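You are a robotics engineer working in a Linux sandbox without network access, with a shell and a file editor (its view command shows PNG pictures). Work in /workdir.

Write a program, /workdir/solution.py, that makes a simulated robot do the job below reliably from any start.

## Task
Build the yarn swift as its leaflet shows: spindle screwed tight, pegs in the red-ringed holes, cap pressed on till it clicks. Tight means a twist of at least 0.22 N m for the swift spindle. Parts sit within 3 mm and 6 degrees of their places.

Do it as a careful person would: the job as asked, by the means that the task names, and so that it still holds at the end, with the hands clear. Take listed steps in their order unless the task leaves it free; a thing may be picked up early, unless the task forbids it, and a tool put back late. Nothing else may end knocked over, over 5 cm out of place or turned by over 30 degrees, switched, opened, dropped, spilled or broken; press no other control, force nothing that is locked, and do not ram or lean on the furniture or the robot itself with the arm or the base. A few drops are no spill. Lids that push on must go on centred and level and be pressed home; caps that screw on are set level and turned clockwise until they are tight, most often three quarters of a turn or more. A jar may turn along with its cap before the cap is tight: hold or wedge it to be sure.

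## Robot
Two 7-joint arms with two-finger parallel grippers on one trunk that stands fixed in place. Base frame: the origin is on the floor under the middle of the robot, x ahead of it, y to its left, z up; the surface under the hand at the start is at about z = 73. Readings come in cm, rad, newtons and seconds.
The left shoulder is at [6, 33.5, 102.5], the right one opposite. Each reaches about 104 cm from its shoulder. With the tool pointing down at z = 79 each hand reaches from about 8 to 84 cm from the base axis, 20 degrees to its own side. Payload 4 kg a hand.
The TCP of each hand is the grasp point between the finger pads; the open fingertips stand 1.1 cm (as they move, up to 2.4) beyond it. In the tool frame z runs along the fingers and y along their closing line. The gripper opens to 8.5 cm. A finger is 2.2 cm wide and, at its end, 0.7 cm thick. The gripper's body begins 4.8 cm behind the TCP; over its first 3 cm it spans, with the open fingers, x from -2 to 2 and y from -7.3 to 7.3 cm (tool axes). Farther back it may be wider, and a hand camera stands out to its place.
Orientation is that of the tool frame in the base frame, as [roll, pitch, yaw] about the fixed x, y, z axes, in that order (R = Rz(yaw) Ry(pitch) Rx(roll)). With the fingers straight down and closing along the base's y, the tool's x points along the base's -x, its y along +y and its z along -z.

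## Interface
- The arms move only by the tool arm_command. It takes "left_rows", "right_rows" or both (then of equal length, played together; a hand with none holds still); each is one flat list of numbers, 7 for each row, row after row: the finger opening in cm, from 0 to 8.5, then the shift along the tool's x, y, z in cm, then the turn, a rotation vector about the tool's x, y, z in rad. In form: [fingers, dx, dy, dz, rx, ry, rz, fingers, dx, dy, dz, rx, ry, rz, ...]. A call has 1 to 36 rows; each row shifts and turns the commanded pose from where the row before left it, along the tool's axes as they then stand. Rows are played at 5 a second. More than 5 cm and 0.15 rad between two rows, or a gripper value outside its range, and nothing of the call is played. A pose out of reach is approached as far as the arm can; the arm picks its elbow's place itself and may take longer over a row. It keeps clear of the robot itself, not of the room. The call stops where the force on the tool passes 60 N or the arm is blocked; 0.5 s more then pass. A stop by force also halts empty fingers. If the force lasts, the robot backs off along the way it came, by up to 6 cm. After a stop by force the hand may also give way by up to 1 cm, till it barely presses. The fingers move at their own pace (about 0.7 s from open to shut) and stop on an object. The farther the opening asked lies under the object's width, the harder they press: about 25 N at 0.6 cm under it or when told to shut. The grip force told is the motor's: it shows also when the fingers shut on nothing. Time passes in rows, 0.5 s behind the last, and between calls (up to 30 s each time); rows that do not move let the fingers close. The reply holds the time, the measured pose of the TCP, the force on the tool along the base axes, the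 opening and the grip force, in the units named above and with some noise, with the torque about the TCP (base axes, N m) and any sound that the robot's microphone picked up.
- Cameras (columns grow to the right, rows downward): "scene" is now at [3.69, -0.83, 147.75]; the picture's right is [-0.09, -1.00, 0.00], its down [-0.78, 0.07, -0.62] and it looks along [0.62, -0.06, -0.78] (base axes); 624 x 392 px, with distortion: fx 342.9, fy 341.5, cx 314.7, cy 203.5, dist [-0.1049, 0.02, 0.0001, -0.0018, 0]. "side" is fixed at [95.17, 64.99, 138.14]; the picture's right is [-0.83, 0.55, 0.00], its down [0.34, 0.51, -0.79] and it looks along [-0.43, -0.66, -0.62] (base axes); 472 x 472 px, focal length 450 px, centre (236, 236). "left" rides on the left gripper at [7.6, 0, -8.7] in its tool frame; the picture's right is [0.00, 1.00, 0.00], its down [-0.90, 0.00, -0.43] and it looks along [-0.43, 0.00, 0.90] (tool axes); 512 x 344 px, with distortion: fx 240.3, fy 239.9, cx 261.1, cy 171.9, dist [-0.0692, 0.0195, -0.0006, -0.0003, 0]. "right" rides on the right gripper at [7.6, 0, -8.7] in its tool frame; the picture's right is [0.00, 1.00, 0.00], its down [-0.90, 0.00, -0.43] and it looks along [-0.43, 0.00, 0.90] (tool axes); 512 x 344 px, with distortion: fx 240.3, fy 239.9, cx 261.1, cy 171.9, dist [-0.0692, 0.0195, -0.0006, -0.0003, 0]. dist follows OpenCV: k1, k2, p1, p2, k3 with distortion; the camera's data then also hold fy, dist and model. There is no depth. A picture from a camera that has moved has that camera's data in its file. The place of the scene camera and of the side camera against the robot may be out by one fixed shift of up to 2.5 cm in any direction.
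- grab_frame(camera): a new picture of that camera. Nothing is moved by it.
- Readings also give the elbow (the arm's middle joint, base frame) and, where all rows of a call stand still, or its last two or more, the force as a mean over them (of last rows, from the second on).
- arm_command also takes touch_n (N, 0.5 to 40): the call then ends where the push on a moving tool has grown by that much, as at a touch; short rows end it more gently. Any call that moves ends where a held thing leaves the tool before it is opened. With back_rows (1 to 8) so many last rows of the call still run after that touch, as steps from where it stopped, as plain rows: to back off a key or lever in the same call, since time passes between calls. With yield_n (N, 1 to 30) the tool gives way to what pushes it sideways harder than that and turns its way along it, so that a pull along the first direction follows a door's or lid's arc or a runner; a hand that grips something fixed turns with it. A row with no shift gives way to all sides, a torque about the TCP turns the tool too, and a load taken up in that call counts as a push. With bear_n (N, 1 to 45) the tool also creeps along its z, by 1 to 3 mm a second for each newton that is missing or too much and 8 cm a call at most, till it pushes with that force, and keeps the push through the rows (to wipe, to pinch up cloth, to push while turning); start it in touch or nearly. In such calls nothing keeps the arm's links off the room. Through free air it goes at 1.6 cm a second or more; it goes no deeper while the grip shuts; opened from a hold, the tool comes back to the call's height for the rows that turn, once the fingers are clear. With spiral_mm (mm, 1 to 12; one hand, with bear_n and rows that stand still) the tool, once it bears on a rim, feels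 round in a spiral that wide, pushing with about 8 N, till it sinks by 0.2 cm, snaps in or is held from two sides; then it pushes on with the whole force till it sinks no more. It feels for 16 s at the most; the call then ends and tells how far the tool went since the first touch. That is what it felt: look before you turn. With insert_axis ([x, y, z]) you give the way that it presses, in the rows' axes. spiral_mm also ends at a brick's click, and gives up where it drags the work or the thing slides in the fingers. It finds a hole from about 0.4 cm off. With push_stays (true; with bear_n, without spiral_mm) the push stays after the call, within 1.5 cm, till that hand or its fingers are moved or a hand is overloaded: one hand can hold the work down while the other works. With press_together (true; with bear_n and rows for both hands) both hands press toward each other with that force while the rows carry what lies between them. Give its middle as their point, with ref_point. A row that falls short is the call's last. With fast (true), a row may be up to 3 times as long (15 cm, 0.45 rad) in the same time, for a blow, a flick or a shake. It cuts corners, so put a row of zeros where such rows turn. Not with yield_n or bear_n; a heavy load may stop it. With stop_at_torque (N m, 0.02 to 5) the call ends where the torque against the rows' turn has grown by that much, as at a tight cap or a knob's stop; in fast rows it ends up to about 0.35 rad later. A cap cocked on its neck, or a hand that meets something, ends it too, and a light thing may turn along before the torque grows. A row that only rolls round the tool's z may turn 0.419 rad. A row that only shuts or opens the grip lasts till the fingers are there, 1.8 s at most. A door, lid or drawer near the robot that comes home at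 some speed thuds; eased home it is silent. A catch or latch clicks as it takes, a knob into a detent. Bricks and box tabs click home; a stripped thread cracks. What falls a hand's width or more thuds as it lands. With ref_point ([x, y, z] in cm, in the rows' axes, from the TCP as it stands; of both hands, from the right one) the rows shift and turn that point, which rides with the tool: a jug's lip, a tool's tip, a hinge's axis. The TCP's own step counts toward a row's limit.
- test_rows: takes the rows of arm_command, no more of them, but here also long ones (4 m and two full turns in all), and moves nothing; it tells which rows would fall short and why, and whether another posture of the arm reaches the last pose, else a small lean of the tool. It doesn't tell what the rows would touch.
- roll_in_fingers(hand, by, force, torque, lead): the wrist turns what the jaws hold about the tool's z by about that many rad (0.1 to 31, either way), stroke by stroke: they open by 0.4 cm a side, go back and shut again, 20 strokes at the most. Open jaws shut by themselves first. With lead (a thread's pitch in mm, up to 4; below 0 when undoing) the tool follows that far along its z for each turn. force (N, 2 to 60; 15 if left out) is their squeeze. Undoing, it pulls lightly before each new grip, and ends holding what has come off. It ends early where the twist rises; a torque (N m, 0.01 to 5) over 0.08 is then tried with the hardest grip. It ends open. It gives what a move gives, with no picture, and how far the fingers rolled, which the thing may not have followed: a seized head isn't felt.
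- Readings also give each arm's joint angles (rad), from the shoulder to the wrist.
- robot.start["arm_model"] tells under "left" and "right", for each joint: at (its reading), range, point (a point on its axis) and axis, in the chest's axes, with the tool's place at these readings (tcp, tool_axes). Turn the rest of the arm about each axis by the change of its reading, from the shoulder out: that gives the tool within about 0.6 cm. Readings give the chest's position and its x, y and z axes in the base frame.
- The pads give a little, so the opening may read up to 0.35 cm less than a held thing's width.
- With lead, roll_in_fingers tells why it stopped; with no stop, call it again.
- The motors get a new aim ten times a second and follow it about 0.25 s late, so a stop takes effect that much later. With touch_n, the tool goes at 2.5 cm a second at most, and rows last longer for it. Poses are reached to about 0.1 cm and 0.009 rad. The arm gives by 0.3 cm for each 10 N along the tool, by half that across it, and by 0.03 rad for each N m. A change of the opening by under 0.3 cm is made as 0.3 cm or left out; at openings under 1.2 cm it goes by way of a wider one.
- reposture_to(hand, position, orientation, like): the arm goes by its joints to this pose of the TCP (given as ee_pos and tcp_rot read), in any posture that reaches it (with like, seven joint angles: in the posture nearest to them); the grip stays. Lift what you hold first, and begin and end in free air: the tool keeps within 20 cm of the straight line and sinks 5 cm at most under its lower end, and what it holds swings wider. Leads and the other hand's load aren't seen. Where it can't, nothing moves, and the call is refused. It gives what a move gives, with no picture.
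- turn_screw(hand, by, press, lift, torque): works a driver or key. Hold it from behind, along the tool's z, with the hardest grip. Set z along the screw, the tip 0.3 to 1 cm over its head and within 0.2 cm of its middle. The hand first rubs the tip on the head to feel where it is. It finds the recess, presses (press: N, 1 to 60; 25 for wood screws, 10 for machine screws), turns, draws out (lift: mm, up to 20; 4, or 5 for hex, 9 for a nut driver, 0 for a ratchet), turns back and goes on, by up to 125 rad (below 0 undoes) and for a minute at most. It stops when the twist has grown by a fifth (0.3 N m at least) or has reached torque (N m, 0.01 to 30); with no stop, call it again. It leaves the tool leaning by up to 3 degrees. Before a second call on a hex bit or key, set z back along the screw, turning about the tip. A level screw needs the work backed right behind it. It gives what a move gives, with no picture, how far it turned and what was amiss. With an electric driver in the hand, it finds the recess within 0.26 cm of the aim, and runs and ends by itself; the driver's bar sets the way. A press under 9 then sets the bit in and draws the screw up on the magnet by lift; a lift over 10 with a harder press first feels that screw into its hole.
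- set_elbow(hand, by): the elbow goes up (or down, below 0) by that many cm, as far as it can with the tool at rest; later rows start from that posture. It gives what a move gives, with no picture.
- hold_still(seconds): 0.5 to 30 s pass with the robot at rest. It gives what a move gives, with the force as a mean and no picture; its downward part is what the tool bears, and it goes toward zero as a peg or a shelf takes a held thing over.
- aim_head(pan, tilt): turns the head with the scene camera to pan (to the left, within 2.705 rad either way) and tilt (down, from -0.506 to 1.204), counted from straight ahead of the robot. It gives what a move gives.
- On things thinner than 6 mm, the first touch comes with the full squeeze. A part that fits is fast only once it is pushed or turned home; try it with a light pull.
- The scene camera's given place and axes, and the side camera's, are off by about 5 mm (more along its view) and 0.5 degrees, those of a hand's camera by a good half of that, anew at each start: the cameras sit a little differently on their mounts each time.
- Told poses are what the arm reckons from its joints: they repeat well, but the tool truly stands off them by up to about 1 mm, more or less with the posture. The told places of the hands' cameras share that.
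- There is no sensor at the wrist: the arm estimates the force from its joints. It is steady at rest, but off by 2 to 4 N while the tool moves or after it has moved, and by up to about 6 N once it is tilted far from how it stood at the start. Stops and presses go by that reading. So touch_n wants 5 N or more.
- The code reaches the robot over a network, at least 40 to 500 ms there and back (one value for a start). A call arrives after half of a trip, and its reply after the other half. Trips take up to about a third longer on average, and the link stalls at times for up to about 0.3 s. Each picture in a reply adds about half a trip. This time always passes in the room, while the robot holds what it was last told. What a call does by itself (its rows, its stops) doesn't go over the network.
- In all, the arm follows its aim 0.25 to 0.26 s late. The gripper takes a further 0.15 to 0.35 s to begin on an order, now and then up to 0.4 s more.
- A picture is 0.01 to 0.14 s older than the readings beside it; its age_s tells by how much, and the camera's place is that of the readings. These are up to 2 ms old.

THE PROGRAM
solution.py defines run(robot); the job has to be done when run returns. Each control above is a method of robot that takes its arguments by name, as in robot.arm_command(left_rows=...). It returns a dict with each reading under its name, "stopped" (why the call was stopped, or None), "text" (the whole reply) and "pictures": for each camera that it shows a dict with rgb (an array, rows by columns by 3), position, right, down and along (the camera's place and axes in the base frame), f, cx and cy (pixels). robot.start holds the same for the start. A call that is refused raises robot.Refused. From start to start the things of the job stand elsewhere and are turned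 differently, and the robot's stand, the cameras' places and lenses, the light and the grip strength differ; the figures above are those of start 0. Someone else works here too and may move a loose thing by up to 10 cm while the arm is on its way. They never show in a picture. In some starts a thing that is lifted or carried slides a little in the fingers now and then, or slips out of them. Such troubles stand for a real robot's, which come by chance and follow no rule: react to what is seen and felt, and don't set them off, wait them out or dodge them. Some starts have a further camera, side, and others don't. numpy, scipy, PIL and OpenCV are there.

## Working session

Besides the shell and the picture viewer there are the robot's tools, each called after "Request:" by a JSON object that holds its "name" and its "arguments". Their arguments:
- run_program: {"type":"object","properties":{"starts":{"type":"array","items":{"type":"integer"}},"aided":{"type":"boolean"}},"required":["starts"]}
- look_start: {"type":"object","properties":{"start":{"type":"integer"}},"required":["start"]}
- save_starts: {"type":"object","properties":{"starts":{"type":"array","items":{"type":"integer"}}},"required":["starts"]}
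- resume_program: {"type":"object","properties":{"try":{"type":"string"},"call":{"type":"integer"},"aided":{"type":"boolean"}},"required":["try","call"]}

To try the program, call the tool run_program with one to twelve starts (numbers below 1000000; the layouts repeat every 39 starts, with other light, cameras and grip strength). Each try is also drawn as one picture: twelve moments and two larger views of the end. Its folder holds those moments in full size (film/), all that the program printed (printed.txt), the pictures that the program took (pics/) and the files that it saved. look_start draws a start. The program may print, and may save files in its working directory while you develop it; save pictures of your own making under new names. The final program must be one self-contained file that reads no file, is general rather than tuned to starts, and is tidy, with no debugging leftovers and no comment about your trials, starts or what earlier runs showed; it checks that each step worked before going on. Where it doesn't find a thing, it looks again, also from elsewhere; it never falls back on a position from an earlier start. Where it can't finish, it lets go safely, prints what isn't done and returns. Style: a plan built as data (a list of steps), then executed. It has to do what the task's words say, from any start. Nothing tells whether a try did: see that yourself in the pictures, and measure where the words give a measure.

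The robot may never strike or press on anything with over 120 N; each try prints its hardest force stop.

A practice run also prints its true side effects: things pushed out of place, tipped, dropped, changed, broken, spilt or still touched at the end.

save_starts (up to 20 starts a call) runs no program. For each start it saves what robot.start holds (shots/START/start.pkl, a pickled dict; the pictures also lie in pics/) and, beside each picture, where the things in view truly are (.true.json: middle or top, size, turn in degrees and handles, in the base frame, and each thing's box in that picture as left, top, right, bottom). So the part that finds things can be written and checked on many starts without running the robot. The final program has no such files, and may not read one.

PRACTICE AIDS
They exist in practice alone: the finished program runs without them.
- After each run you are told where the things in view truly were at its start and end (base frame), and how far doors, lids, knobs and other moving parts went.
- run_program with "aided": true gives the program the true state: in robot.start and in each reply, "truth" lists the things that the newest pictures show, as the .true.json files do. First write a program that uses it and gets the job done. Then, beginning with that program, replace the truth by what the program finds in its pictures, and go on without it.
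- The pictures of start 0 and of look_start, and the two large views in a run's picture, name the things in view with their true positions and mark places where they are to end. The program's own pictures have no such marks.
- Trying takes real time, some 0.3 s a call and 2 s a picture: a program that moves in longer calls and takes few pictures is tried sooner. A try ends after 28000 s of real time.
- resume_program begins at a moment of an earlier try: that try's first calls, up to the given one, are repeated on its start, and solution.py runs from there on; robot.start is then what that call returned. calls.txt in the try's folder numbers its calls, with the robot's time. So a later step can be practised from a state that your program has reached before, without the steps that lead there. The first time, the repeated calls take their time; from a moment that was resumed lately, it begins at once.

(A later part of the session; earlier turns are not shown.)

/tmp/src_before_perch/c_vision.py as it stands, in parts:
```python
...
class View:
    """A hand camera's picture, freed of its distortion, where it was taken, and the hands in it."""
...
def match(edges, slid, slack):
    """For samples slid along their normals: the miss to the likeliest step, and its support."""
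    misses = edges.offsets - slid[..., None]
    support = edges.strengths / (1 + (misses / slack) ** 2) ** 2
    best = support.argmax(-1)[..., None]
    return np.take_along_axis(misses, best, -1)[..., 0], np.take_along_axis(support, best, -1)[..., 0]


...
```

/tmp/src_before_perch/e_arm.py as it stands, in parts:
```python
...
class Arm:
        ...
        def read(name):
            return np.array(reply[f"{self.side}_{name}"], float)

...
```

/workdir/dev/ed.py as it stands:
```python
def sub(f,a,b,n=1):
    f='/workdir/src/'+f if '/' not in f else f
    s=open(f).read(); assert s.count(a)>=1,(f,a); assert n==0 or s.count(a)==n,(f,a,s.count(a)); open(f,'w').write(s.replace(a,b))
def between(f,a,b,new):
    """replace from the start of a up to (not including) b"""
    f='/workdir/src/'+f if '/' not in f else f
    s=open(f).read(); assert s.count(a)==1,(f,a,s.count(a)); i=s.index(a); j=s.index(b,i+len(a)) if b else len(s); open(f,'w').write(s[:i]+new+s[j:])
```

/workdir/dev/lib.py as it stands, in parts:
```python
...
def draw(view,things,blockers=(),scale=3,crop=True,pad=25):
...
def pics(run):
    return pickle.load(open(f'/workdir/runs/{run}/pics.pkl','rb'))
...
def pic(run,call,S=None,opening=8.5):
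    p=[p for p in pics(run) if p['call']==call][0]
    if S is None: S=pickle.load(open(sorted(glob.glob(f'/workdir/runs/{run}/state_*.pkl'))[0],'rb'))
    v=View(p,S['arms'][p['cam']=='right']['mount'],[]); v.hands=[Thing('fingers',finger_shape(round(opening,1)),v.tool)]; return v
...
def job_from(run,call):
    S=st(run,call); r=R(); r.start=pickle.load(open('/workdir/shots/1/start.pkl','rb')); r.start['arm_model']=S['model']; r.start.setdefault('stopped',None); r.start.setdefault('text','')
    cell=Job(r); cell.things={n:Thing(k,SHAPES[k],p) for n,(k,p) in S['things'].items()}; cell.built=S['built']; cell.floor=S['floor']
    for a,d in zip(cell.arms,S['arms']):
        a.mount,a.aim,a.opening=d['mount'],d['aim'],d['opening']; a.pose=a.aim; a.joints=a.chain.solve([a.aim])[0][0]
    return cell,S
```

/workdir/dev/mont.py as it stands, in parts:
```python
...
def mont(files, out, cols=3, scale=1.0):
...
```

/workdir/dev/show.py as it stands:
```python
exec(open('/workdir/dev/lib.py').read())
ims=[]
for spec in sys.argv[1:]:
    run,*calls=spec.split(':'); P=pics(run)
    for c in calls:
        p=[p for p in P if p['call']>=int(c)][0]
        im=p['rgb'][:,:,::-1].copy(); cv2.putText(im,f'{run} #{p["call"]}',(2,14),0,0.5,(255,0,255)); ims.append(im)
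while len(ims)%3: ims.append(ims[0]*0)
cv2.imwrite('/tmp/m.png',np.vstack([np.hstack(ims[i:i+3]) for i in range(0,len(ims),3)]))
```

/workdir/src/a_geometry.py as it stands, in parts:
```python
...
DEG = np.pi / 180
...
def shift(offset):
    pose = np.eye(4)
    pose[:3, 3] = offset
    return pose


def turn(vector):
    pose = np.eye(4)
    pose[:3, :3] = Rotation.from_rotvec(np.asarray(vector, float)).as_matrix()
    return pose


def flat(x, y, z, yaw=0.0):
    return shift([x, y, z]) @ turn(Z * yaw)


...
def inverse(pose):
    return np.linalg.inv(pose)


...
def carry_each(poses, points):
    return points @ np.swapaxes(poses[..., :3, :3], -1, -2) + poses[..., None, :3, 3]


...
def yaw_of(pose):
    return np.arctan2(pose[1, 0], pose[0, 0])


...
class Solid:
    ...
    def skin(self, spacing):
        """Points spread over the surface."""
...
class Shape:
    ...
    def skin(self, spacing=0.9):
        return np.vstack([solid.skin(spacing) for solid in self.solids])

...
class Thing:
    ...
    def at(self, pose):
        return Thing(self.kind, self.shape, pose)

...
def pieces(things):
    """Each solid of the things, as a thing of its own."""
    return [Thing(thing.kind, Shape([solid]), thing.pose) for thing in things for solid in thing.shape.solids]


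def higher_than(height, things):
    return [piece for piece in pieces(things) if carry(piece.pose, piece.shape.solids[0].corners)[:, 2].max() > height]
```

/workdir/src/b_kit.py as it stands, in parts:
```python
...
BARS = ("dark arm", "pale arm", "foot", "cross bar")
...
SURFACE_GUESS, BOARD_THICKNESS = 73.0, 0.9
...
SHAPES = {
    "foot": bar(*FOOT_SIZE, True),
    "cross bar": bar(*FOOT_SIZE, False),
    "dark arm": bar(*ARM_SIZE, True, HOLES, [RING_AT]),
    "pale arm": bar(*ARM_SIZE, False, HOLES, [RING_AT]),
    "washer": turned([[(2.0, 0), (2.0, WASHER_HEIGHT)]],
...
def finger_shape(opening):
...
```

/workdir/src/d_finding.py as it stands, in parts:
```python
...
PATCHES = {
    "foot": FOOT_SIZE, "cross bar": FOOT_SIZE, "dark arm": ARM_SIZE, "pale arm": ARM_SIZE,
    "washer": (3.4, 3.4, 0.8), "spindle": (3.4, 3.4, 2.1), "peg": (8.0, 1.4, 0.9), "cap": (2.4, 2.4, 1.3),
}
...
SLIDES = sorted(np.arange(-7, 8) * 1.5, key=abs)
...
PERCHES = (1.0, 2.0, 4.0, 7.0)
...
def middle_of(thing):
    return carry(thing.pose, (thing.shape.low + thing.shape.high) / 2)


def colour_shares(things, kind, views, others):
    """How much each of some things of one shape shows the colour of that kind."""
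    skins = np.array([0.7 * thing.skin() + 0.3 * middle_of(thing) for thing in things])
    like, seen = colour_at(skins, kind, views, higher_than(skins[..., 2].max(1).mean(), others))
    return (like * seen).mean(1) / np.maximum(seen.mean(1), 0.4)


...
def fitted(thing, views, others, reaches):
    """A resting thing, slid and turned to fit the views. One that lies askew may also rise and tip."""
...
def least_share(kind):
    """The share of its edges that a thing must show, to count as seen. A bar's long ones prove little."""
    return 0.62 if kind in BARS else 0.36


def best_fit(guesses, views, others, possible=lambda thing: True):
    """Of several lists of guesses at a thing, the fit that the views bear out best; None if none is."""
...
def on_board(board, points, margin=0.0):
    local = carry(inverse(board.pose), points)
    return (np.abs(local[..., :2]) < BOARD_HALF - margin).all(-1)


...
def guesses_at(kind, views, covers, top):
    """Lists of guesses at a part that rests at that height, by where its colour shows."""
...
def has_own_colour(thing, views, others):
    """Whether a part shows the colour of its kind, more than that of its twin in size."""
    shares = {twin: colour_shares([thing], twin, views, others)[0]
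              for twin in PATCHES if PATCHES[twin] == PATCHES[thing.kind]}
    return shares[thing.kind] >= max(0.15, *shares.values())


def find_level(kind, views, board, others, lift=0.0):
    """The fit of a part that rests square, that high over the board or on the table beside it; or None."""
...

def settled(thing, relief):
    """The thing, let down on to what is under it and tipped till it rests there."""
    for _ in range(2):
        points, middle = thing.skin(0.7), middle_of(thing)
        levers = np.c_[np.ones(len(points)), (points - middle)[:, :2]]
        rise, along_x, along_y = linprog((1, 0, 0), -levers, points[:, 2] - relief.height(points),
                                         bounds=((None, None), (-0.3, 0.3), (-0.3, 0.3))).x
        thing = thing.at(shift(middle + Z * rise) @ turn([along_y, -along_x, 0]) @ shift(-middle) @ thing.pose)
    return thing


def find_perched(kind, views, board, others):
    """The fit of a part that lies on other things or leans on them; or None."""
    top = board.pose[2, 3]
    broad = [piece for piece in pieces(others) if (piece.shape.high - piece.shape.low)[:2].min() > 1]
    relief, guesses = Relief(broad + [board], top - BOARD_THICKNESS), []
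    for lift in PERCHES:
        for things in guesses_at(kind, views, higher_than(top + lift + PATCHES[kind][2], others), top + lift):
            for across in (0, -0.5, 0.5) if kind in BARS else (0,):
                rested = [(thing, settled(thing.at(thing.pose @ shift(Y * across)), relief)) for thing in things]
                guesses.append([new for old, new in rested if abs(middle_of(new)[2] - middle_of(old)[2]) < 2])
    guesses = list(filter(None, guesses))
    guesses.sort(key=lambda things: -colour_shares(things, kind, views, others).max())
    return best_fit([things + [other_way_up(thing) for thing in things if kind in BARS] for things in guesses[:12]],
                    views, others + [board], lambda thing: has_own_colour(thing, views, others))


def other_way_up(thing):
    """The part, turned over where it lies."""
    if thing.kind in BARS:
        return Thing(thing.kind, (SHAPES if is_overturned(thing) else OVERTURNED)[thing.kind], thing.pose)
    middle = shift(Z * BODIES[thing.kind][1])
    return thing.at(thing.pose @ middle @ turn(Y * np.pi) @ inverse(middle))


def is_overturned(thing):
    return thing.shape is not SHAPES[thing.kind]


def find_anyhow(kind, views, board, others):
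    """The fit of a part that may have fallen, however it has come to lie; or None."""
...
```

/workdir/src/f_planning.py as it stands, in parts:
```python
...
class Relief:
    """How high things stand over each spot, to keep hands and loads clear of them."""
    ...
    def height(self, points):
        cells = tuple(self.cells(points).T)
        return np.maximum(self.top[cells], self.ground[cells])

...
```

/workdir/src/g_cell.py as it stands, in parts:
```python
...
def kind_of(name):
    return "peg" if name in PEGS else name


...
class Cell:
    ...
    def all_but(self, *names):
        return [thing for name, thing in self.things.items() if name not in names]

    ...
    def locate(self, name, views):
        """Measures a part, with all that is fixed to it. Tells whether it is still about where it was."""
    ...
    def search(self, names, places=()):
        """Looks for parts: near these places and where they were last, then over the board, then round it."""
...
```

```bash
cd /workdir && cat > dev/perch_test.py <<'EOF'
exec(open('/workdir/dev/lib.py').read())
CASES=[('022_start71',24,'cross bar',60,None),('023_start40',63,'cross bar',36,(55.7,17.7,76.2,31)),('023_start42',169,'dark arm',127,(54.2,-12.3,76.7,-38)),
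('023_start43',138,'dark arm',143,(45.7,2.8,76.7,-49)),('023_start45',169,'dark arm',174,(58.9,-5.9,76.7,-48)),('023_start46',154,'dark arm',159,(46,-4.7,76.7,-40)),
('023_start44',203,'pale arm',161,(62.4,7.1,81.5,-143)),('023_start41',284,'cap',275,(61.1,-3.9,77.2,0)),('023_start49',75,'spindle',62,(64.7,-3.3,76,0))]
ims=[]
sel=[int(a) for a in sys.argv[1:]] or range(len(CASES))
for k in sel:
    run,state,name,first,tr=CASES[k]
    if run=='022_start71': state,first=164,118
    cell,S=job_from(run,state); cell.things.pop(name,None)
    calls=[p['call'] for p in pics(run) if p['call']>=first]
    print(run,name,'truth',tr)
    for n in (1,3,7):
        views=[pic(run,c,S) for c in calls[:n]]
        t=time.time(); args=(kind_of(name),views,cell.things['board'],cell.all_but('board'))
        L=find_level(*args); t1=time.time(); P=find_perched(*args); t2=time.time()
        f=lambda F: F and f'{middle_of(F.thing).round(1)} yaw {yaw_of(F.thing.pose)/DEG:.0f} z {F.thing.pose[:3,2].round(2)} ov {int(is_overturned(F.thing))} sh {F.share:.2f} m {F.merit:.0f}'
        print(f'  {n} level {f(L)} ({t1-t:.0f}s) | perched {f(P)} ({t2-t1:.0f}s)',flush=True)
        if n==1: ims.append(draw(views[0],[(P or L).thing] if (P or L) else [cell.things['foot']],cell.all_but(),scale=2,pad=40))
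cv2.imwrite(f'/tmp/perch{sel[0]}.png',mont(ims,3,500) ) if False else pickle.dump(ims,open(f'/tmp/perch{sel[0]}.pkl','wb'))
EOF
export OMP_NUM_THREADS=1; (python3 dev/perch_test.py 0 1 2 3 4 > /tmp/o1 2>&1 &  python3 dev/perch_test.py 5 6 7 8 > /tmp/o2 2>&1; wait); cat /tmp/o1 /tmp/o2; cat dev/mont.py
```

```text
022_start71 cross bar truth None
  1 level None (1s) | perched [64.   7.1 75.4] yaw -1 z [ 0.01 -0.28  0.96] ov 0 sh 0.89 m 112 (2s)
  3 level None (1s) | perched [64.   7.1 75.4] yaw -1 z [ 0.01 -0.28  0.96] ov 0 sh 0.89 m 112 (2s)
  7 level None (3s) | perched [64.   7.  75.4] yaw -1 z [-0.   -0.29  0.96] ov 0 sh 0.83 m 230 (4s)
023_start40 cross bar truth (55.7, 17.7, 76.2, 31)
  1 level [55.9 18.3 74.9] yaw 30 z [0. 0. 1.] ov 0 sh 0.75 m 52 (0s) | perched None (3s)
  3 level None (2s) | perched [55.8 17.7 76.2] yaw 31 z [-0.01  0.21  0.98] ov 0 sh 0.87 m 277 (2s)
  7 level None (4s) | perched [55.8 17.7 76.2] yaw 31 z [-0.01  0.2   0.98] ov 0 sh 0.84 m 428 (4s)
023_start42 dark arm truth (54.2, -12.3, 76.7, -38)
  1 level None (3s) | perched [ 54.1 -12.3  76.6] yaw 142 z [ 0. -0.  1.] ov 0 sh 0.86 m 360 (4s)
  3 level None (4s) | perched [ 54.2 -12.3  76.6] yaw 142 z [ 0. -0.  1.] ov 0 sh 0.87 m 554 (4s)
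  7 level None (8s) | perched [ 54.2 -12.3  76.6] yaw 142 z [ 0. -0.  1.] ov 0 sh 0.85 m 1266 (7s)
023_start43 dark arm truth (45.7, 2.8, 76.7, -49)
  1 level None (2s) | perched None (4s)
  3 level None (4s) | perched [43.   5.8 76.7] yaw 131 z [-0.  0.  1.] ov 1 sh 0.62 m 124 (7s)
  7 level None (9s) | perched None (10s)
023_start45 dark arm truth (58.9, -5.9, 76.7, -48)
  1 level None (2s) | perched [56.2 -2.9 76.7] yaw 132 z [-0.  0.  1.] ov 1 sh 0.62 m 103 (5s)
  3 level None (3s) | perched None (5s)
  7 level None (7s) | perched [56.2 -3.  76.7] yaw 132 z [ 0. -0.  1.] ov 1 sh 0.58 m 302 (11s)
023_start46 dark arm truth (46, -4.7, 76.7, -40)
  1 level None (2s) | perched None (5s)
  3 level None (5s) | perched None (7s)
  7 level None (11s) | perched [46.  -4.8 76.6] yaw 140 z [-0.  0.  1.] ov 1 sh 0.83 m 764 (7s)
023_start44 pale arm truth (62.4, 7.1, 81.5, -143)
  1 level None (3s) | perched [62.1  5.7 82. ] yaw 48 z [ 0.66 -0.57  0.49] ov 0 sh 0.77 m 135 (4s)
  3 level None (4s) | perched None (5s)
  7 level None (9s) | perched None (10s)
023_start41 cap truth (61.1, -3.9, 77.2, 0)
  1 level [61.  -8.  75.2] yaw 1 z [-1.   -0.01 -0.  ] ov 0 sh 0.80 m 16 (0s) | perched [61.2 -6.6 76.8] yaw 18 z [ 0.49 -0.51  0.71] ov 0 sh 0.96 m 47 (1s)
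  3 level [61.6 -5.7 75.2] yaw -70 z [ 0.83 -0.55  0.  ] ov 0 sh 0.44 m 6 (1s) | perched [60.8 -4.2 77.1] yaw -152 z [ 0.47 -0.88 -0.  ] ov 0 sh 0.47 m 12 (1s)
  7 level None (1s) | perched [60.8 -4.2 77.1] yaw -152 z [ 0.47 -0.88 -0.  ] ov 0 sh 0.47 m 12 (2s)
023_start49 spindle truth (64.7, -3.3, 76, 0)
  1 level None (0s) | perched [64.7 -3.8 75.8] yaw 175 z [-0.09 -1.   -0.  ] ov 0 sh 0.66 m 27 (2s)
  3 level [64.6 -4.3 75.9] yaw -105 z [ 0.11  0.99 -0.  ] ov 0 sh 0.38 m 6 (0s) | perched [64.9 -2.6 75.4] yaw 168 z [0.08 1.   0.04] ov 0 sh 0.61 m 29 (2s)
  7 level [64.8 -3.5 75.9] yaw 93 z [-0.06 -1.   -0.  ] ov 0 sh 0.51 m 59 (1s) | perched [64.8 -3.4 75.9] yaw 6 z [-0.06 -1.   -0.06] ov 0 sh 0.61 m 102 (3s)
import sys, cv2, numpy as np, os
def mont(files, out, cols=3, scale=1.0):
    ims=[]
    for f in files:
        im=cv2.imread(f) if isinstance(f,str) else f
        im=cv2.resize(im,None,fx=scale,fy=scale,interpolation=cv2.INTER_CUBIC if scale>1 else cv2.INTER_AREA)
        if isinstance(f,str): cv2.putText(im,os.path.basename(f)[:-4],(4,14),0,0.5,(255,0,255),1)
        ims.append(im)
    h=max(i.shape[0] for i in ims); w=max(i.shape[1] for i in ims)
    rows=(len(ims)+cols-1)//cols
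    M=np.zeros((rows*h,cols*w,3),np.uint8)
    for k,i in enumerate(ims): M[k//cols*h:k//cols*h+i.shape[0],k%cols*w:k%cols*w+i.shape[1]]=i
    cv2.imwrite(out,M)
if __name__=='__main__':
    mont(sys.argv[4:],sys.argv[1],int(sys.argv[2]),float(sys.argv[3]))
```

```bash
cd /workdir && python3 dev/show.py 023_start44:161:165:166:183 023_start41:275:280
```

```text
(no output)
```

View /tmp/m.png

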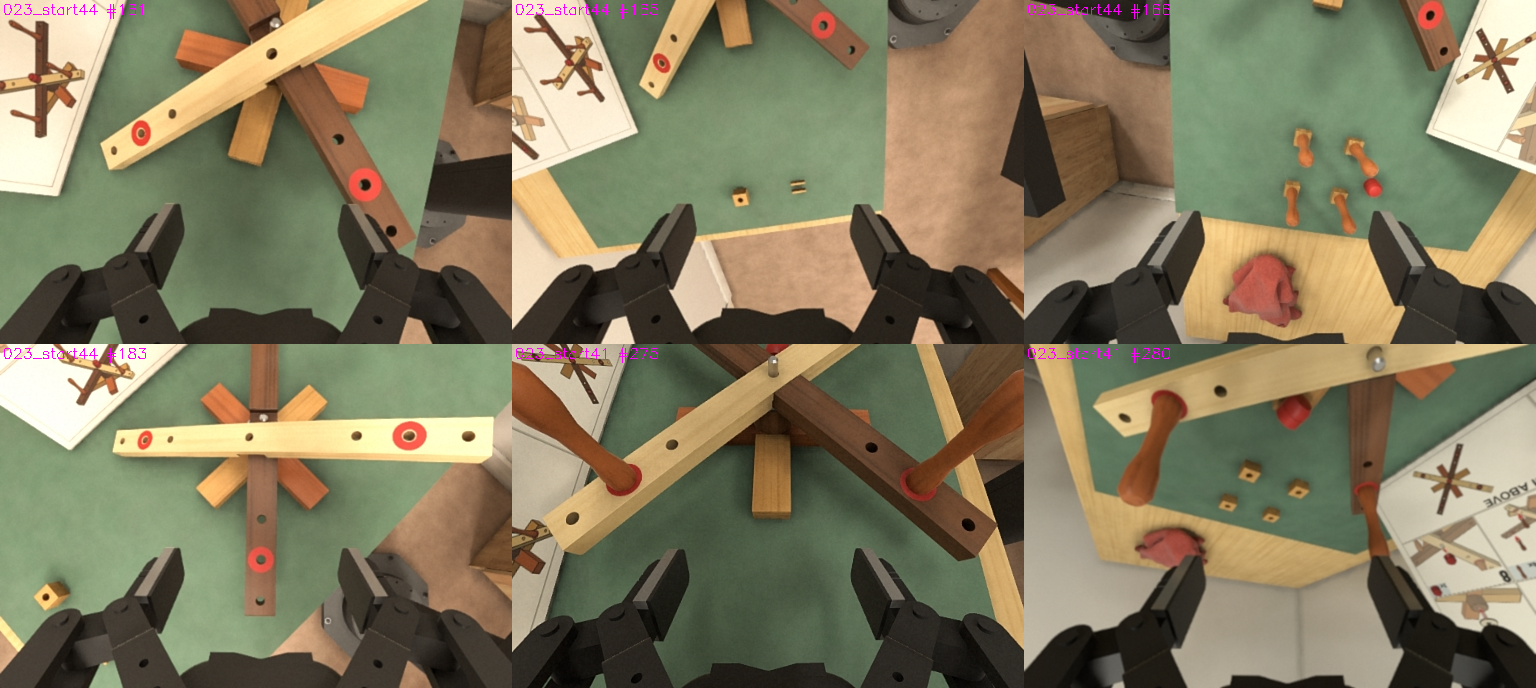

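```bash
cd /workdir && cat > /tmp/e.py <<'EOF'
exec(open('dev/ed.py').read())
sub('d_finding.py','''    skins = np.array([0.7 * thing.skin() + 0.3 * middle_of(thing) for thing in things])
''','''    shape = things[0].shape
    outward = (shape.skin() - (shape.low + shape.high) / 2) / (shape.high - shape.low).clip(3)
    skins = carry_each(np.array([thing.pose for thing in things]), shape.skin() - 0.9 * outward)
''')
between('d_finding.py','def settled(','def other_way_up','''def settled(thing, relief):
    """The thing, let down on to what is under it and tipped till it rests there."""
    for most in (0.3, 0.12):
        points, middle = thing.skin(), middle_of(thing)
        levers = np.c_[np.ones(len(points)), (points - middle)[:, :2]]
        rise, along_x, along_y = linprog((1, 0, 0), -levers, points[:, 2] - relief.height(points),
                                         bounds=((None, None), (-most, most), (-most, most))).x
        thing = thing.at(shift(middle + Z * rise) @ turn([along_y, -along_x, 0]) @ shift(-middle) @ thing.pose)
    return thing


def find_perched(kind, views, board, others):
    """The fit of a part that lies on other things or leans on them; or None."""
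    top, random = board.pose[2, 3], np.random.default_rng(0)
    broad = [piece for piece in pieces(others) if (piece.shape.high - piece.shape.low)[:2].min() > 1]
    relief = Relief(broad + [board], top - BOARD_THICKNESS)

    def likeliest(guesses, count):
        """Those lists of level guesses that show the most colour, once they have come to rest."""
        shares = [colour_shares([settled(thing, relief) for thing in things[::3]], kind, views, others).mean()
                  for things in guesses]
        return [guesses[n] for n in np.argsort(shares)[::-1][:count]]

    def nudged(things, along, across, yaw):
        motion = flat(along, across, 0, yaw) if kind in BARS else flat(along / 3, across, 0, yaw)
        frame = flat(*middle_of(things[0]), yaw_of(things[0].pose) * (kind in BARS))
        return [thing.at(frame @ motion @ inverse(frame) @ thing.pose) for thing in things]

    guesses = [things for lift in PERCHES for things in guesses_at(
        kind, views, higher_than(top + lift + PATCHES[kind][2], others), top + lift)]
    for spread in np.outer((1, 0.5), (2.0, 0.7, 0.05)):
        guesses = likeliest(guesses, 6)
        guesses += [nudged(things, *random.normal(0, spread)) for things in guesses for _ in range(10)]
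    guesses = likeliest(guesses, 4)
    if kind in BARS:
        guesses += [nudged(things, along, 0, 0) for things in guesses[:2] for along in SLIDES[1:9]]
    guesses = [[settled(thing, relief) for thing in things] for things in guesses]
    return best_fit([things + [other_way_up(thing) for thing in things if kind in BARS] for things in guesses],
                    views, others + [board], lambda thing: has_own_colour(thing, views, others))


''')
EOF
python3 /tmp/e.py; export OMP_NUM_THREADS=1; (python3 dev/perch_test.py 0 1 2 3 4 > /tmp/o1 2>&1 &  python3 dev/perch_test.py 5 6 7 8 > /tmp/o2 2>&1; wait); cat /tmp/o1 /tmp/o2 | sed 's/level None (.*s) |//'
```

```text
022_start71 cross bar truth None
  1  perched [64.   7.1 75.4] yaw -1 z [ 0.01 -0.28  0.96] ov 0 sh 0.89 m 110 (1s)
  3  perched [64.   7.1 75.4] yaw -1 z [ 0.01 -0.28  0.96] ov 0 sh 0.89 m 110 (2s)
  7  perched [64.   7.  75.4] yaw -1 z [-0.   -0.29  0.96] ov 0 sh 0.83 m 230 (4s)
023_start40 cross bar truth (55.7, 17.7, 76.2, 31)
  1 level [55.9 18.3 74.9] yaw 30 z [0. 0. 1.] ov 0 sh 0.75 m 52 (0s) | perched [46.9 12.5 76.7] yaw 31 z [-0.03  0.15  0.99] ov 0 sh 0.70 m 17 (2s)
  3  perched [55.8 17.7 76.2] yaw 31 z [-0.01  0.21  0.98] ov 0 sh 0.87 m 278 (3s)
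  7  perched [55.8 17.7 76.2] yaw 31 z [-0.01  0.2   0.98] ov 0 sh 0.84 m 427 (4s)
023_start42 dark arm truth (54.2, -12.3, 76.7, -38)
  1  perched [ 54.1 -12.3  76.7] yaw 142 z [0. 0. 1.] ov 0 sh 0.89 m 408 (3s)
  3  perched None (9s)
  7  perched None (15s)
023_start43 dark arm truth (45.7, 2.8, 76.7, -49)
  1  perched [30.  20.8 76. ] yaw 132 z [-0.12 -0.    0.99] ov 1 sh 0.66 m 48 (6s)
  3  perched [45.6  2.8 76.7] yaw 131 z [-0.  0.  1.] ov 1 sh 0.87 m 376 (4s)
  7  perched [45.6  2.8 76.7] yaw 131 z [-0.  0.  1.] ov 1 sh 0.84 m 632 (6s)
023_start45 dark arm truth (58.9, -5.9, 76.7, -48)
  1  perched [58.9 -5.9 76.7] yaw 132 z [-0.  0.  1.] ov 1 sh 0.93 m 365 (5s)
  3  perched None (9s)
  7  perched None (17s)
023_start46 dark arm truth (46, -4.7, 76.7, -40)
  1  perched None (4s)
  3  perched None (8s)
  7  perched [46.  -4.8 76.6] yaw 140 z [-0.  0.  1.] ov 1 sh 0.83 m 764 (6s)
023_start44 pale arm truth (62.4, 7.1, 81.5, -143)
  1  perched None (5s)
  3  perched [62.5  7.2 81.4] yaw 37 z [0.28 0.21 0.94] ov 0 sh 0.92 m 441 (4s)
  7  perched [62.5  7.1 81.4] yaw 37 z [0.27 0.22 0.94] ov 1 sh 0.75 m 434 (8s)
023_start41 cap truth (61.1, -3.9, 77.2, 0)
  1 level [61.  -8.  75.2] yaw 1 z [-1.   -0.01 -0.  ] ov 0 sh 0.80 m 16 (0s) | perched [61.  -7.2 75.1] yaw -88 z [-1.   -0.04  0.  ] ov 0 sh 0.73 m 9 (4s)
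  3 level [61.6 -5.7 75.2] yaw -70 z [ 0.83 -0.55  0.  ] ov 0 sh 0.44 m 6 (1s) | perched [61.1 -4.  77.1] yaw -9 z [ 0.15  0.99 -0.  ] ov 0 sh 0.71 m 28 (5s)
  7  perched [61.1 -4.  77.1] yaw -9 z [ 0.15  0.99 -0.  ] ov 0 sh 0.71 m 28 (6s)
023_start49 spindle truth (64.7, -3.3, 76, 0)
  1  perched [64.9 -2.5 75.5] yaw 163 z [0.09 0.99 0.05] ov 0 sh 0.67 m 28 (5s)
  3 level [64.6 -4.3 75.9] yaw -105 z [ 0.11  0.99 -0.  ] ov 0 sh 0.38 m 6 (1s) | perched None (7s)
  7 level [64.8 -3.5 75.9] yaw 93 z [-0.06 -1.   -0.  ] ov 0 sh 0.51 m 59 (1s) | perched None (8s)
```

```bash
cd /workdir && cat > /tmp/t.py <<'EOF'
exec(open('/workdir/dev/lib.py').read())
_bf=best_fit
for run,state,name,first,tr,ns in [('023_start42',169,'dark arm',127,(54.2,-12.3,75.87,-38),(3,7)),('023_start45',169,'dark arm',174,(58.9,-5.9,75.87,-48),(3,)),('023_start46',154,'dark arm',159,(46,-4.7,75.87,-40),(1,3)),('023_start43',138,'dark arm',143,(45.7,2.8,75.87,-49),(1,))]:
    cell,S=job_from(run,state); cell.things.pop(name,None)
    calls=[p['call'] for p in pics(run) if p['call']>=first]
    T=Thing(name,SHAPES[name],flat(*tr[:3],tr[3]*DEG))
    for n in ns:
        views=[pic(run,c,S) for c in calls[:n]]; others=cell.all_but('board')
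        print(run,n,'truth share',colour_shares([T],name,views,others), [colour_shares([T],name,[v],others).round(2)[0] for v in views])
        def best_fit(guesses,*a):
            for g in guesses[:4]: print('    ',middle_of(g[0]).round(1),round(yaw_of(g[0].pose)/DEG),g[0].pose[:3,2].round(2),colour_shares(g[:1],name,views,others))
        find_perched(name,views,cell.things['board'],others)
EOF
OMP_NUM_THREADS=1 python3 /tmp/t.py
```

```text
023_start42 3 truth share [0.548] [np.float32(0.53), np.float32(0.0), np.float32(0.7)]
     [27.  37.3 73.7] 102 [0. 0. 1.] [0.675]
     [27.  38.5 73.7] 102 [0. 0. 1.] [0.672]
     [27.1 40.4 73.7] 100 [0. 0. 1.] [0.67]
     [25.5 45.  73.7] 105 [0. 0. 1.] [0.669]
023_start42 7 truth share [0.53] [np.float32(0.53), np.float32(0.0), np.float32(0.7), np.float32(0.2), np.float32(0.6), np.float32(0.0), np.float32(0.67)]
     [27.2 37.  73.7] 108 [0. 0. 1.] [0.684]
     [24.5 44.7 73.7] 111 [0. 0. 1.] [0.681]
     [24.7 44.3 73.7] 111 [0. 0. 1.] [0.68]
     [25.  45.6 73.7] 108 [0. 0. 1.] [0.68]
023_start45 3 truth share [0.499] [np.float32(0.45), np.float32(0.48), np.float32(0.32)]
     [26.1 27.  73.8] 90 [0. 0. 1.] [0.748]
     [26.1 28.5 73.8] 93 [0. 0. 1.] [0.746]
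     [26.3 27.9 73.8] 92 [0. 0. 1.] [0.746]
     [26.4 28.6 73.8] 92 [0. 0. 1.] [0.744]
023_start46 1 truth share [0.607] [np.float32(0.61)]
     [36.7  2.4 75.9] 141 [-0.09  0.07  0.99] [0.798]
     [36.7  2.3 75.9] 142 [-0.09  0.07  0.99] [0.791]
     [37.5  1.7 76. ] 142 [-0.15 -0.02  0.99] [0.778]
     [37.3  2.  76. ] 141 [-0.15 -0.02  0.99] [0.777]
023_start46 3 truth share [0.688] [np.float32(0.61), np.float32(0.0), np.float32(0.74)]
     [37.9  1.4 76. ] 142 [-0.12  0.02  0.99] [0.81]
     [39.7  0.4 76.2] 140 [-0.15  0.01  0.99] [0.804]
     [38.7  0.7 76.2] 142 [-0.15 -0.    0.99] [0.803]
     [38.3  1.  76.1] 141 [-0.16 -0.02  0.99] [0.801]
023_start43 1 truth share [0.373] [np.float32(0.37)]
     [32.5 17.9 75.7] 132 [-0.09  0.02  1.  ] [0.57]
     [32.7 17.7 75.7] 132 [-0.11  0.01  0.99] [0.569]
     [33.  17.5 75.7] 132 [-0.11  0.01  0.99] [0.567]
     [32.8 17.4 75.7] 133 [-0.11  0.    0.99] [0.563]
```

```bash
cd /workdir && cat > /tmp/e.py <<'EOF'
exec(open('dev/ed.py').read())
sub('d_finding.py','''def colour_shares(things, kind, views, others):
    """How much each of some things of one shape shows the colour of that kind."""''','''def colour_shares(things, kind, views, others, least_seen=0.4):
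    """How much each of some things of one shape shows the colour of that kind, where it is seen."""''')
sub('d_finding.py','np.maximum(seen.mean(1), 0.4)','np.maximum(seen.mean(1), least_seen)')
sub('d_finding.py','''        shares = [colour_shares([settled(thing, relief) for thing in things[::3]], kind, views, others).mean()
                  for things in guesses]
''','''        guesses = [things for things in guesses if on_board(board, middle_of(things[0]), 1.0)]
        shares = [colour_shares([settled(thing, relief) for thing in things[::5]], kind, views, others, 1.0).mean()
                  for things in guesses]
''')
EOF
python3 /tmp/e.py; export OMP_NUM_THREADS=1; (python3 dev/perch_test.py 0 1 2 3 4 > /tmp/o1 2>&1 &  python3 dev/perch_test.py 5 6 7 8 > /tmp/o2 2>&1; wait); cat /tmp/o1 /tmp/o2 | sed 's/level None (.*s) |//'
```

```text
022_start71 cross bar truth None
  1  perched [64.   7.1 75.4] yaw -1 z [ 0.01 -0.28  0.96] ov 0 sh 0.89 m 110 (2s)
  3  perched [64.   7.1 75.4] yaw -1 z [ 0.01 -0.28  0.96] ov 0 sh 0.89 m 110 (2s)
  7  perched [64.   7.  75.4] yaw -1 z [-0.   -0.29  0.96] ov 0 sh 0.83 m 230 (4s)
023_start40 cross bar truth (55.7, 17.7, 76.2, 31)
  1 level [55.9 18.3 74.9] yaw 30 z [0. 0. 1.] ov 0 sh 0.75 m 52 (0s) | perched [55.8 17.7 76.1] yaw 31 z [-0.01  0.19  0.98] ov 0 sh 0.96 m 122 (2s)
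  3  perched [55.8 17.7 76.2] yaw 31 z [-0.01  0.21  0.98] ov 0 sh 0.87 m 278 (2s)
  7  perched [55.8 17.7 76.2] yaw 31 z [-0.01  0.2   0.98] ov 0 sh 0.84 m 427 (4s)
023_start42 dark arm truth (54.2, -12.3, 76.7, -38)
  1  perched [ 54.1 -12.3  76.6] yaw 142 z [ 0. -0.  1.] ov 0 sh 0.86 m 360 (3s)
  3  perched [ 54.2 -12.3  76.6] yaw 142 z [ 0. -0.  1.] ov 0 sh 0.87 m 554 (3s)
  7  perched [ 54.2 -12.3  76.6] yaw 142 z [ 0. -0.  1.] ov 0 sh 0.85 m 1267 (5s)
023_start43 dark arm truth (45.7, 2.8, 76.7, -49)
  1  perched [43.   5.9 76.7] yaw 131 z [ 0. -0.  1.] ov 1 sh 0.61 m 59 (6s)
  3  perched [45.6  2.8 76.7] yaw 131 z [-0.  0.  1.] ov 1 sh 0.87 m 376 (4s)
  7  perched [45.6  2.8 76.7] yaw 131 z [-0.  0.  1.] ov 1 sh 0.84 m 632 (5s)
023_start45 dark arm truth (58.9, -5.9, 76.7, -48)
  1  perched [58.9 -5.9 76.7] yaw 132 z [-0.  0.  1.] ov 1 sh 0.93 m 365 (4s)
  3  perched [58.9 -5.9 76.7] yaw 132 z [-0.  0.  1.] ov 1 sh 0.92 m 553 (3s)
  7  perched [58.9 -5.9 76.7] yaw 132 z [ 0. -0.  1.] ov 1 sh 0.86 m 934 (5s)
023_start46 dark arm truth (46, -4.7, 76.7, -40)
  1  perched [46.  -4.8 76.6] yaw 140 z [ 0. -0.  1.] ov 1 sh 0.82 m 145 (3s)
  3  perched [45.9 -4.8 76.6] yaw 140 z [-0.  0.  1.] ov 1 sh 0.83 m 262 (4s)
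  7  perched [46.  -4.8 76.6] yaw 140 z [-0.  0.  1.] ov 1 sh 0.83 m 764 (5s)
023_start44 pale arm truth (62.4, 7.1, 81.5, -143)
  1  perched None (5s)
  3  perched None (7s)
  7  perched [62.5  7.1 81.4] yaw 37 z [0.27 0.22 0.94] ov 1 sh 0.75 m 434 (7s)
023_start41 cap truth (61.1, -3.9, 77.2, 0)
  1 level [61.  -8.  75.2] yaw 1 z [-1.   -0.01 -0.  ] ov 0 sh 0.80 m 16 (0s) | perched [61.1 -7.3 76.5] yaw 115 z [0.46 0.84 0.28] ov 0 sh 0.76 m 11 (2s)
  3 level [61.6 -5.7 75.2] yaw -70 z [ 0.83 -0.55  0.  ] ov 0 sh 0.44 m 6 (1s) | perched [61.1 -4.  77.1] yaw -9 z [ 0.15  0.99 -0.  ] ov 0 sh 0.71 m 28 (4s)
  7  perched [61.1 -4.  77.1] yaw -9 z [ 0.15  0.99 -0.  ] ov 0 sh 0.71 m 28 (5s)
023_start49 spindle truth (64.7, -3.3, 76, 0)
  1  perched [45.8  9.6 77.4] yaw 180 z [0. 1. 0.] ov 0 sh 0.32 m 5 (4s)
  3 level [64.6 -4.3 75.9] yaw -105 z [ 0.11  0.99 -0.  ] ov 0 sh 0.38 m 6 (0s) | perched [64.8 -3.5 75.6] yaw 149 z [-0.07 -0.99 -0.12] ov 0 sh 0.63 m 42 (4s)
  7 level [64.8 -3.5 75.9] yaw 93 z [-0.06 -1.   -0.  ] ov 0 sh 0.51 m 59 (1s) | perched [64.8 -3.4 75.9] yaw 165 z [-0.05 -1.   -0.06] ov 0 sh 0.61 m 105 (7s)
```

```bash
cd /workdir && cat > /tmp/e.py <<'EOF'
exec(open('dev/ed.py').read())
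between('d_finding.py','def find_anyhow','def rough_mount','''def find_anyhow(kind, views, board, others):
    """The fit of a part that may have fallen, however it has come to lie; or None."""
    level, perched = find_level(kind, views, board, others), find_perched(kind, views, board, others)
    if perched and perched.share > least_share(kind) + 0.1 and (not level or perched.merit > 1.15 * level.merit):
        return perched
    return level


''')
EOF
python3 /tmp/e.py; cat > dev/reverse_test.py <<'EOF'
exec(open('/workdir/dev/lib.py').read())
from collections import defaultdict
out=defaultdict(list)
for pat in sys.argv[1:]:
  for d in sorted(glob.glob('/workdir/runs/'+pat+'*')):
    if not os.path.exists(d+'/pics.pkl'): continue
    run=os.path.basename(d); P={p['call']:p for p in pics(run)}; L=open(d+'/log.txt').read().split('\n'); call=None
    for i,l in enumerate(L):
        if l.startswith('=== '): call=int(l.split()[-1])
        m=re.match(r'pick (dark arm|pale arm|foot|cross bar) \[(\w+) cost \S+ open (\S+)\]',l)
        if m and call:
            k=[re.search(r'#(\d+) look',x) for x in L[i:i+12]]; k=[x for x in k if x]
            if not k: continue
            cell,S=job_from(run,call); name=m[1]
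            if name not in cell.things: continue
            v=View(P[int(k[0][1])],S['arms'][m[2]=='right']['mount'],[]); v.hands=[Thing('fingers',finger_shape(float(m[3])),v.tool)]
            if not cell.locate(name,[v]): continue
            part=cell.things[name]
            own,other=(fitted(t,[v],cell.all_but(name),(4,3,2)) for t in (part,other_way_up(part)))
            out[name].append(round(other.merit/own.merit,2))
for k,v in out.items(): print(k,sorted(map(float,v)))
EOF
export OMP_NUM_THREADS=1; (python3 dev/reverse_test.py 018 022 023 > /tmp/o1 2>&1 & python3 dev/seat_colour.py 018 022 023 > /tmp/o2 2>&1; wait); cat /tmp/o1 /tmp/o2
```

```text
foot [0.27, 0.29, 0.34, 0.34, 0.36, 0.37, 0.37, 0.37, 0.38, 0.39, 0.4, 0.4, 0.41, 0.42, 0.42, 0.42, 0.42, 0.43, 0.44, 0.44, 0.45, 0.45, 0.46, 0.46, 0.46, 0.47, 0.5, 0.5, 0.52]
cross bar [0.14, 0.17, 0.18, 0.18, 0.18, 0.18, 0.19, 0.19, 0.2, 0.2, 0.21, 0.21, 0.21, 0.21, 0.21, 0.21, 0.21, 0.22, 0.22, 0.23, 0.23, 0.24, 0.25, 0.25, 0.25, 0.28, 0.29, 0.32, 0.48]
dark arm [0.43, 0.44, 0.44, 0.44, 0.47, 0.48, 0.48, 0.48, 0.49, 0.49, 0.49, 0.49, 0.49, 0.49, 0.5, 0.5, 0.51, 0.51, 0.51, 0.51, 0.51, 0.52, 0.52, 0.55, 0.59, 0.62]
pale arm [0.4, 0.41, 0.42, 0.42, 0.42, 0.42, 0.43, 0.43, 0.43, 0.43, 0.44, 0.44, 0.44, 0.44, 0.45, 0.45, 0.46, 0.47, 0.47, 0.47, 0.47, 0.47, 0.48, 0.48, 0.48, 0.49, 0.49]
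cross bar 28 median 0.585 [(0.34, '018_10', 2), (0.42, '022_21', 2), (0.43, '023_49', 2), (0.49, '018_1', 2), (0.5, '018_18', 2), (0.51, '018_21', 2), (0.51, '022_1', 2), (0.52, '022_26', 2)]
spindle 52 median 0.365 [(0.21, '018_18', 2), (0.23, '023_42', 2), (0.23, '023_47', 2), (0.25, '018_21', 2), (0.26, '018_18', 2), (0.27, '018_20', 2), (0.27, '022_21', 2), (0.29, '022_1', 2)]
washer 26 median 0.615 [(0.0, '023_43', 1), (0.0, '023_45', 1), (0.0, '023_46', 1), (0.34, '018_13', 2), (0.39, '018_21', 2), (0.41, '022_21', 2), (0.47, '018_20', 2), (0.47, '022_70', 2)]
dark arm 22 median 0.425 [(0.32, '022_74', 2), (0.4, '018_1', 2), (0.4, '018_21', 2), (0.4, '023_47', 2), (0.41, '022_1', 2), (0.41, '022_21', 2), (0.41, '022_67', 2), (0.42, '018_13', 2)]
pale arm 20 median 0.595 [(0.48, '018_18', 2), (0.49, '023_41', 1), (0.51, '018_16', 2), (0.51, '018_24', 2), (0.51, '022_74', 2), (0.52, '023_47', 2), (0.54, '018_20', 2), (0.54, '022_73', 2)]
peg 76 median 0.74 [(0.43, '023_48', 2), (0.44, '022_1', 2), (0.54, '023_41', 2), (0.63, '022_75', 2), (0.65, '018_13', 2), (0.65, '022_74', 2), (0.65, '022_75', 2), (0.65, '023_48', 2)]
cap 36 median 0.595 [(0.46, '018_10', 2), (0.46, '018_10', 2), (0.46, '022_67', 2), (0.46, '022_67', 2), (0.48, '018_25', 2), (0.49, '018_16', 2), (0.5, '022_74', 2), (0.51, '018_21', 2)]
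```

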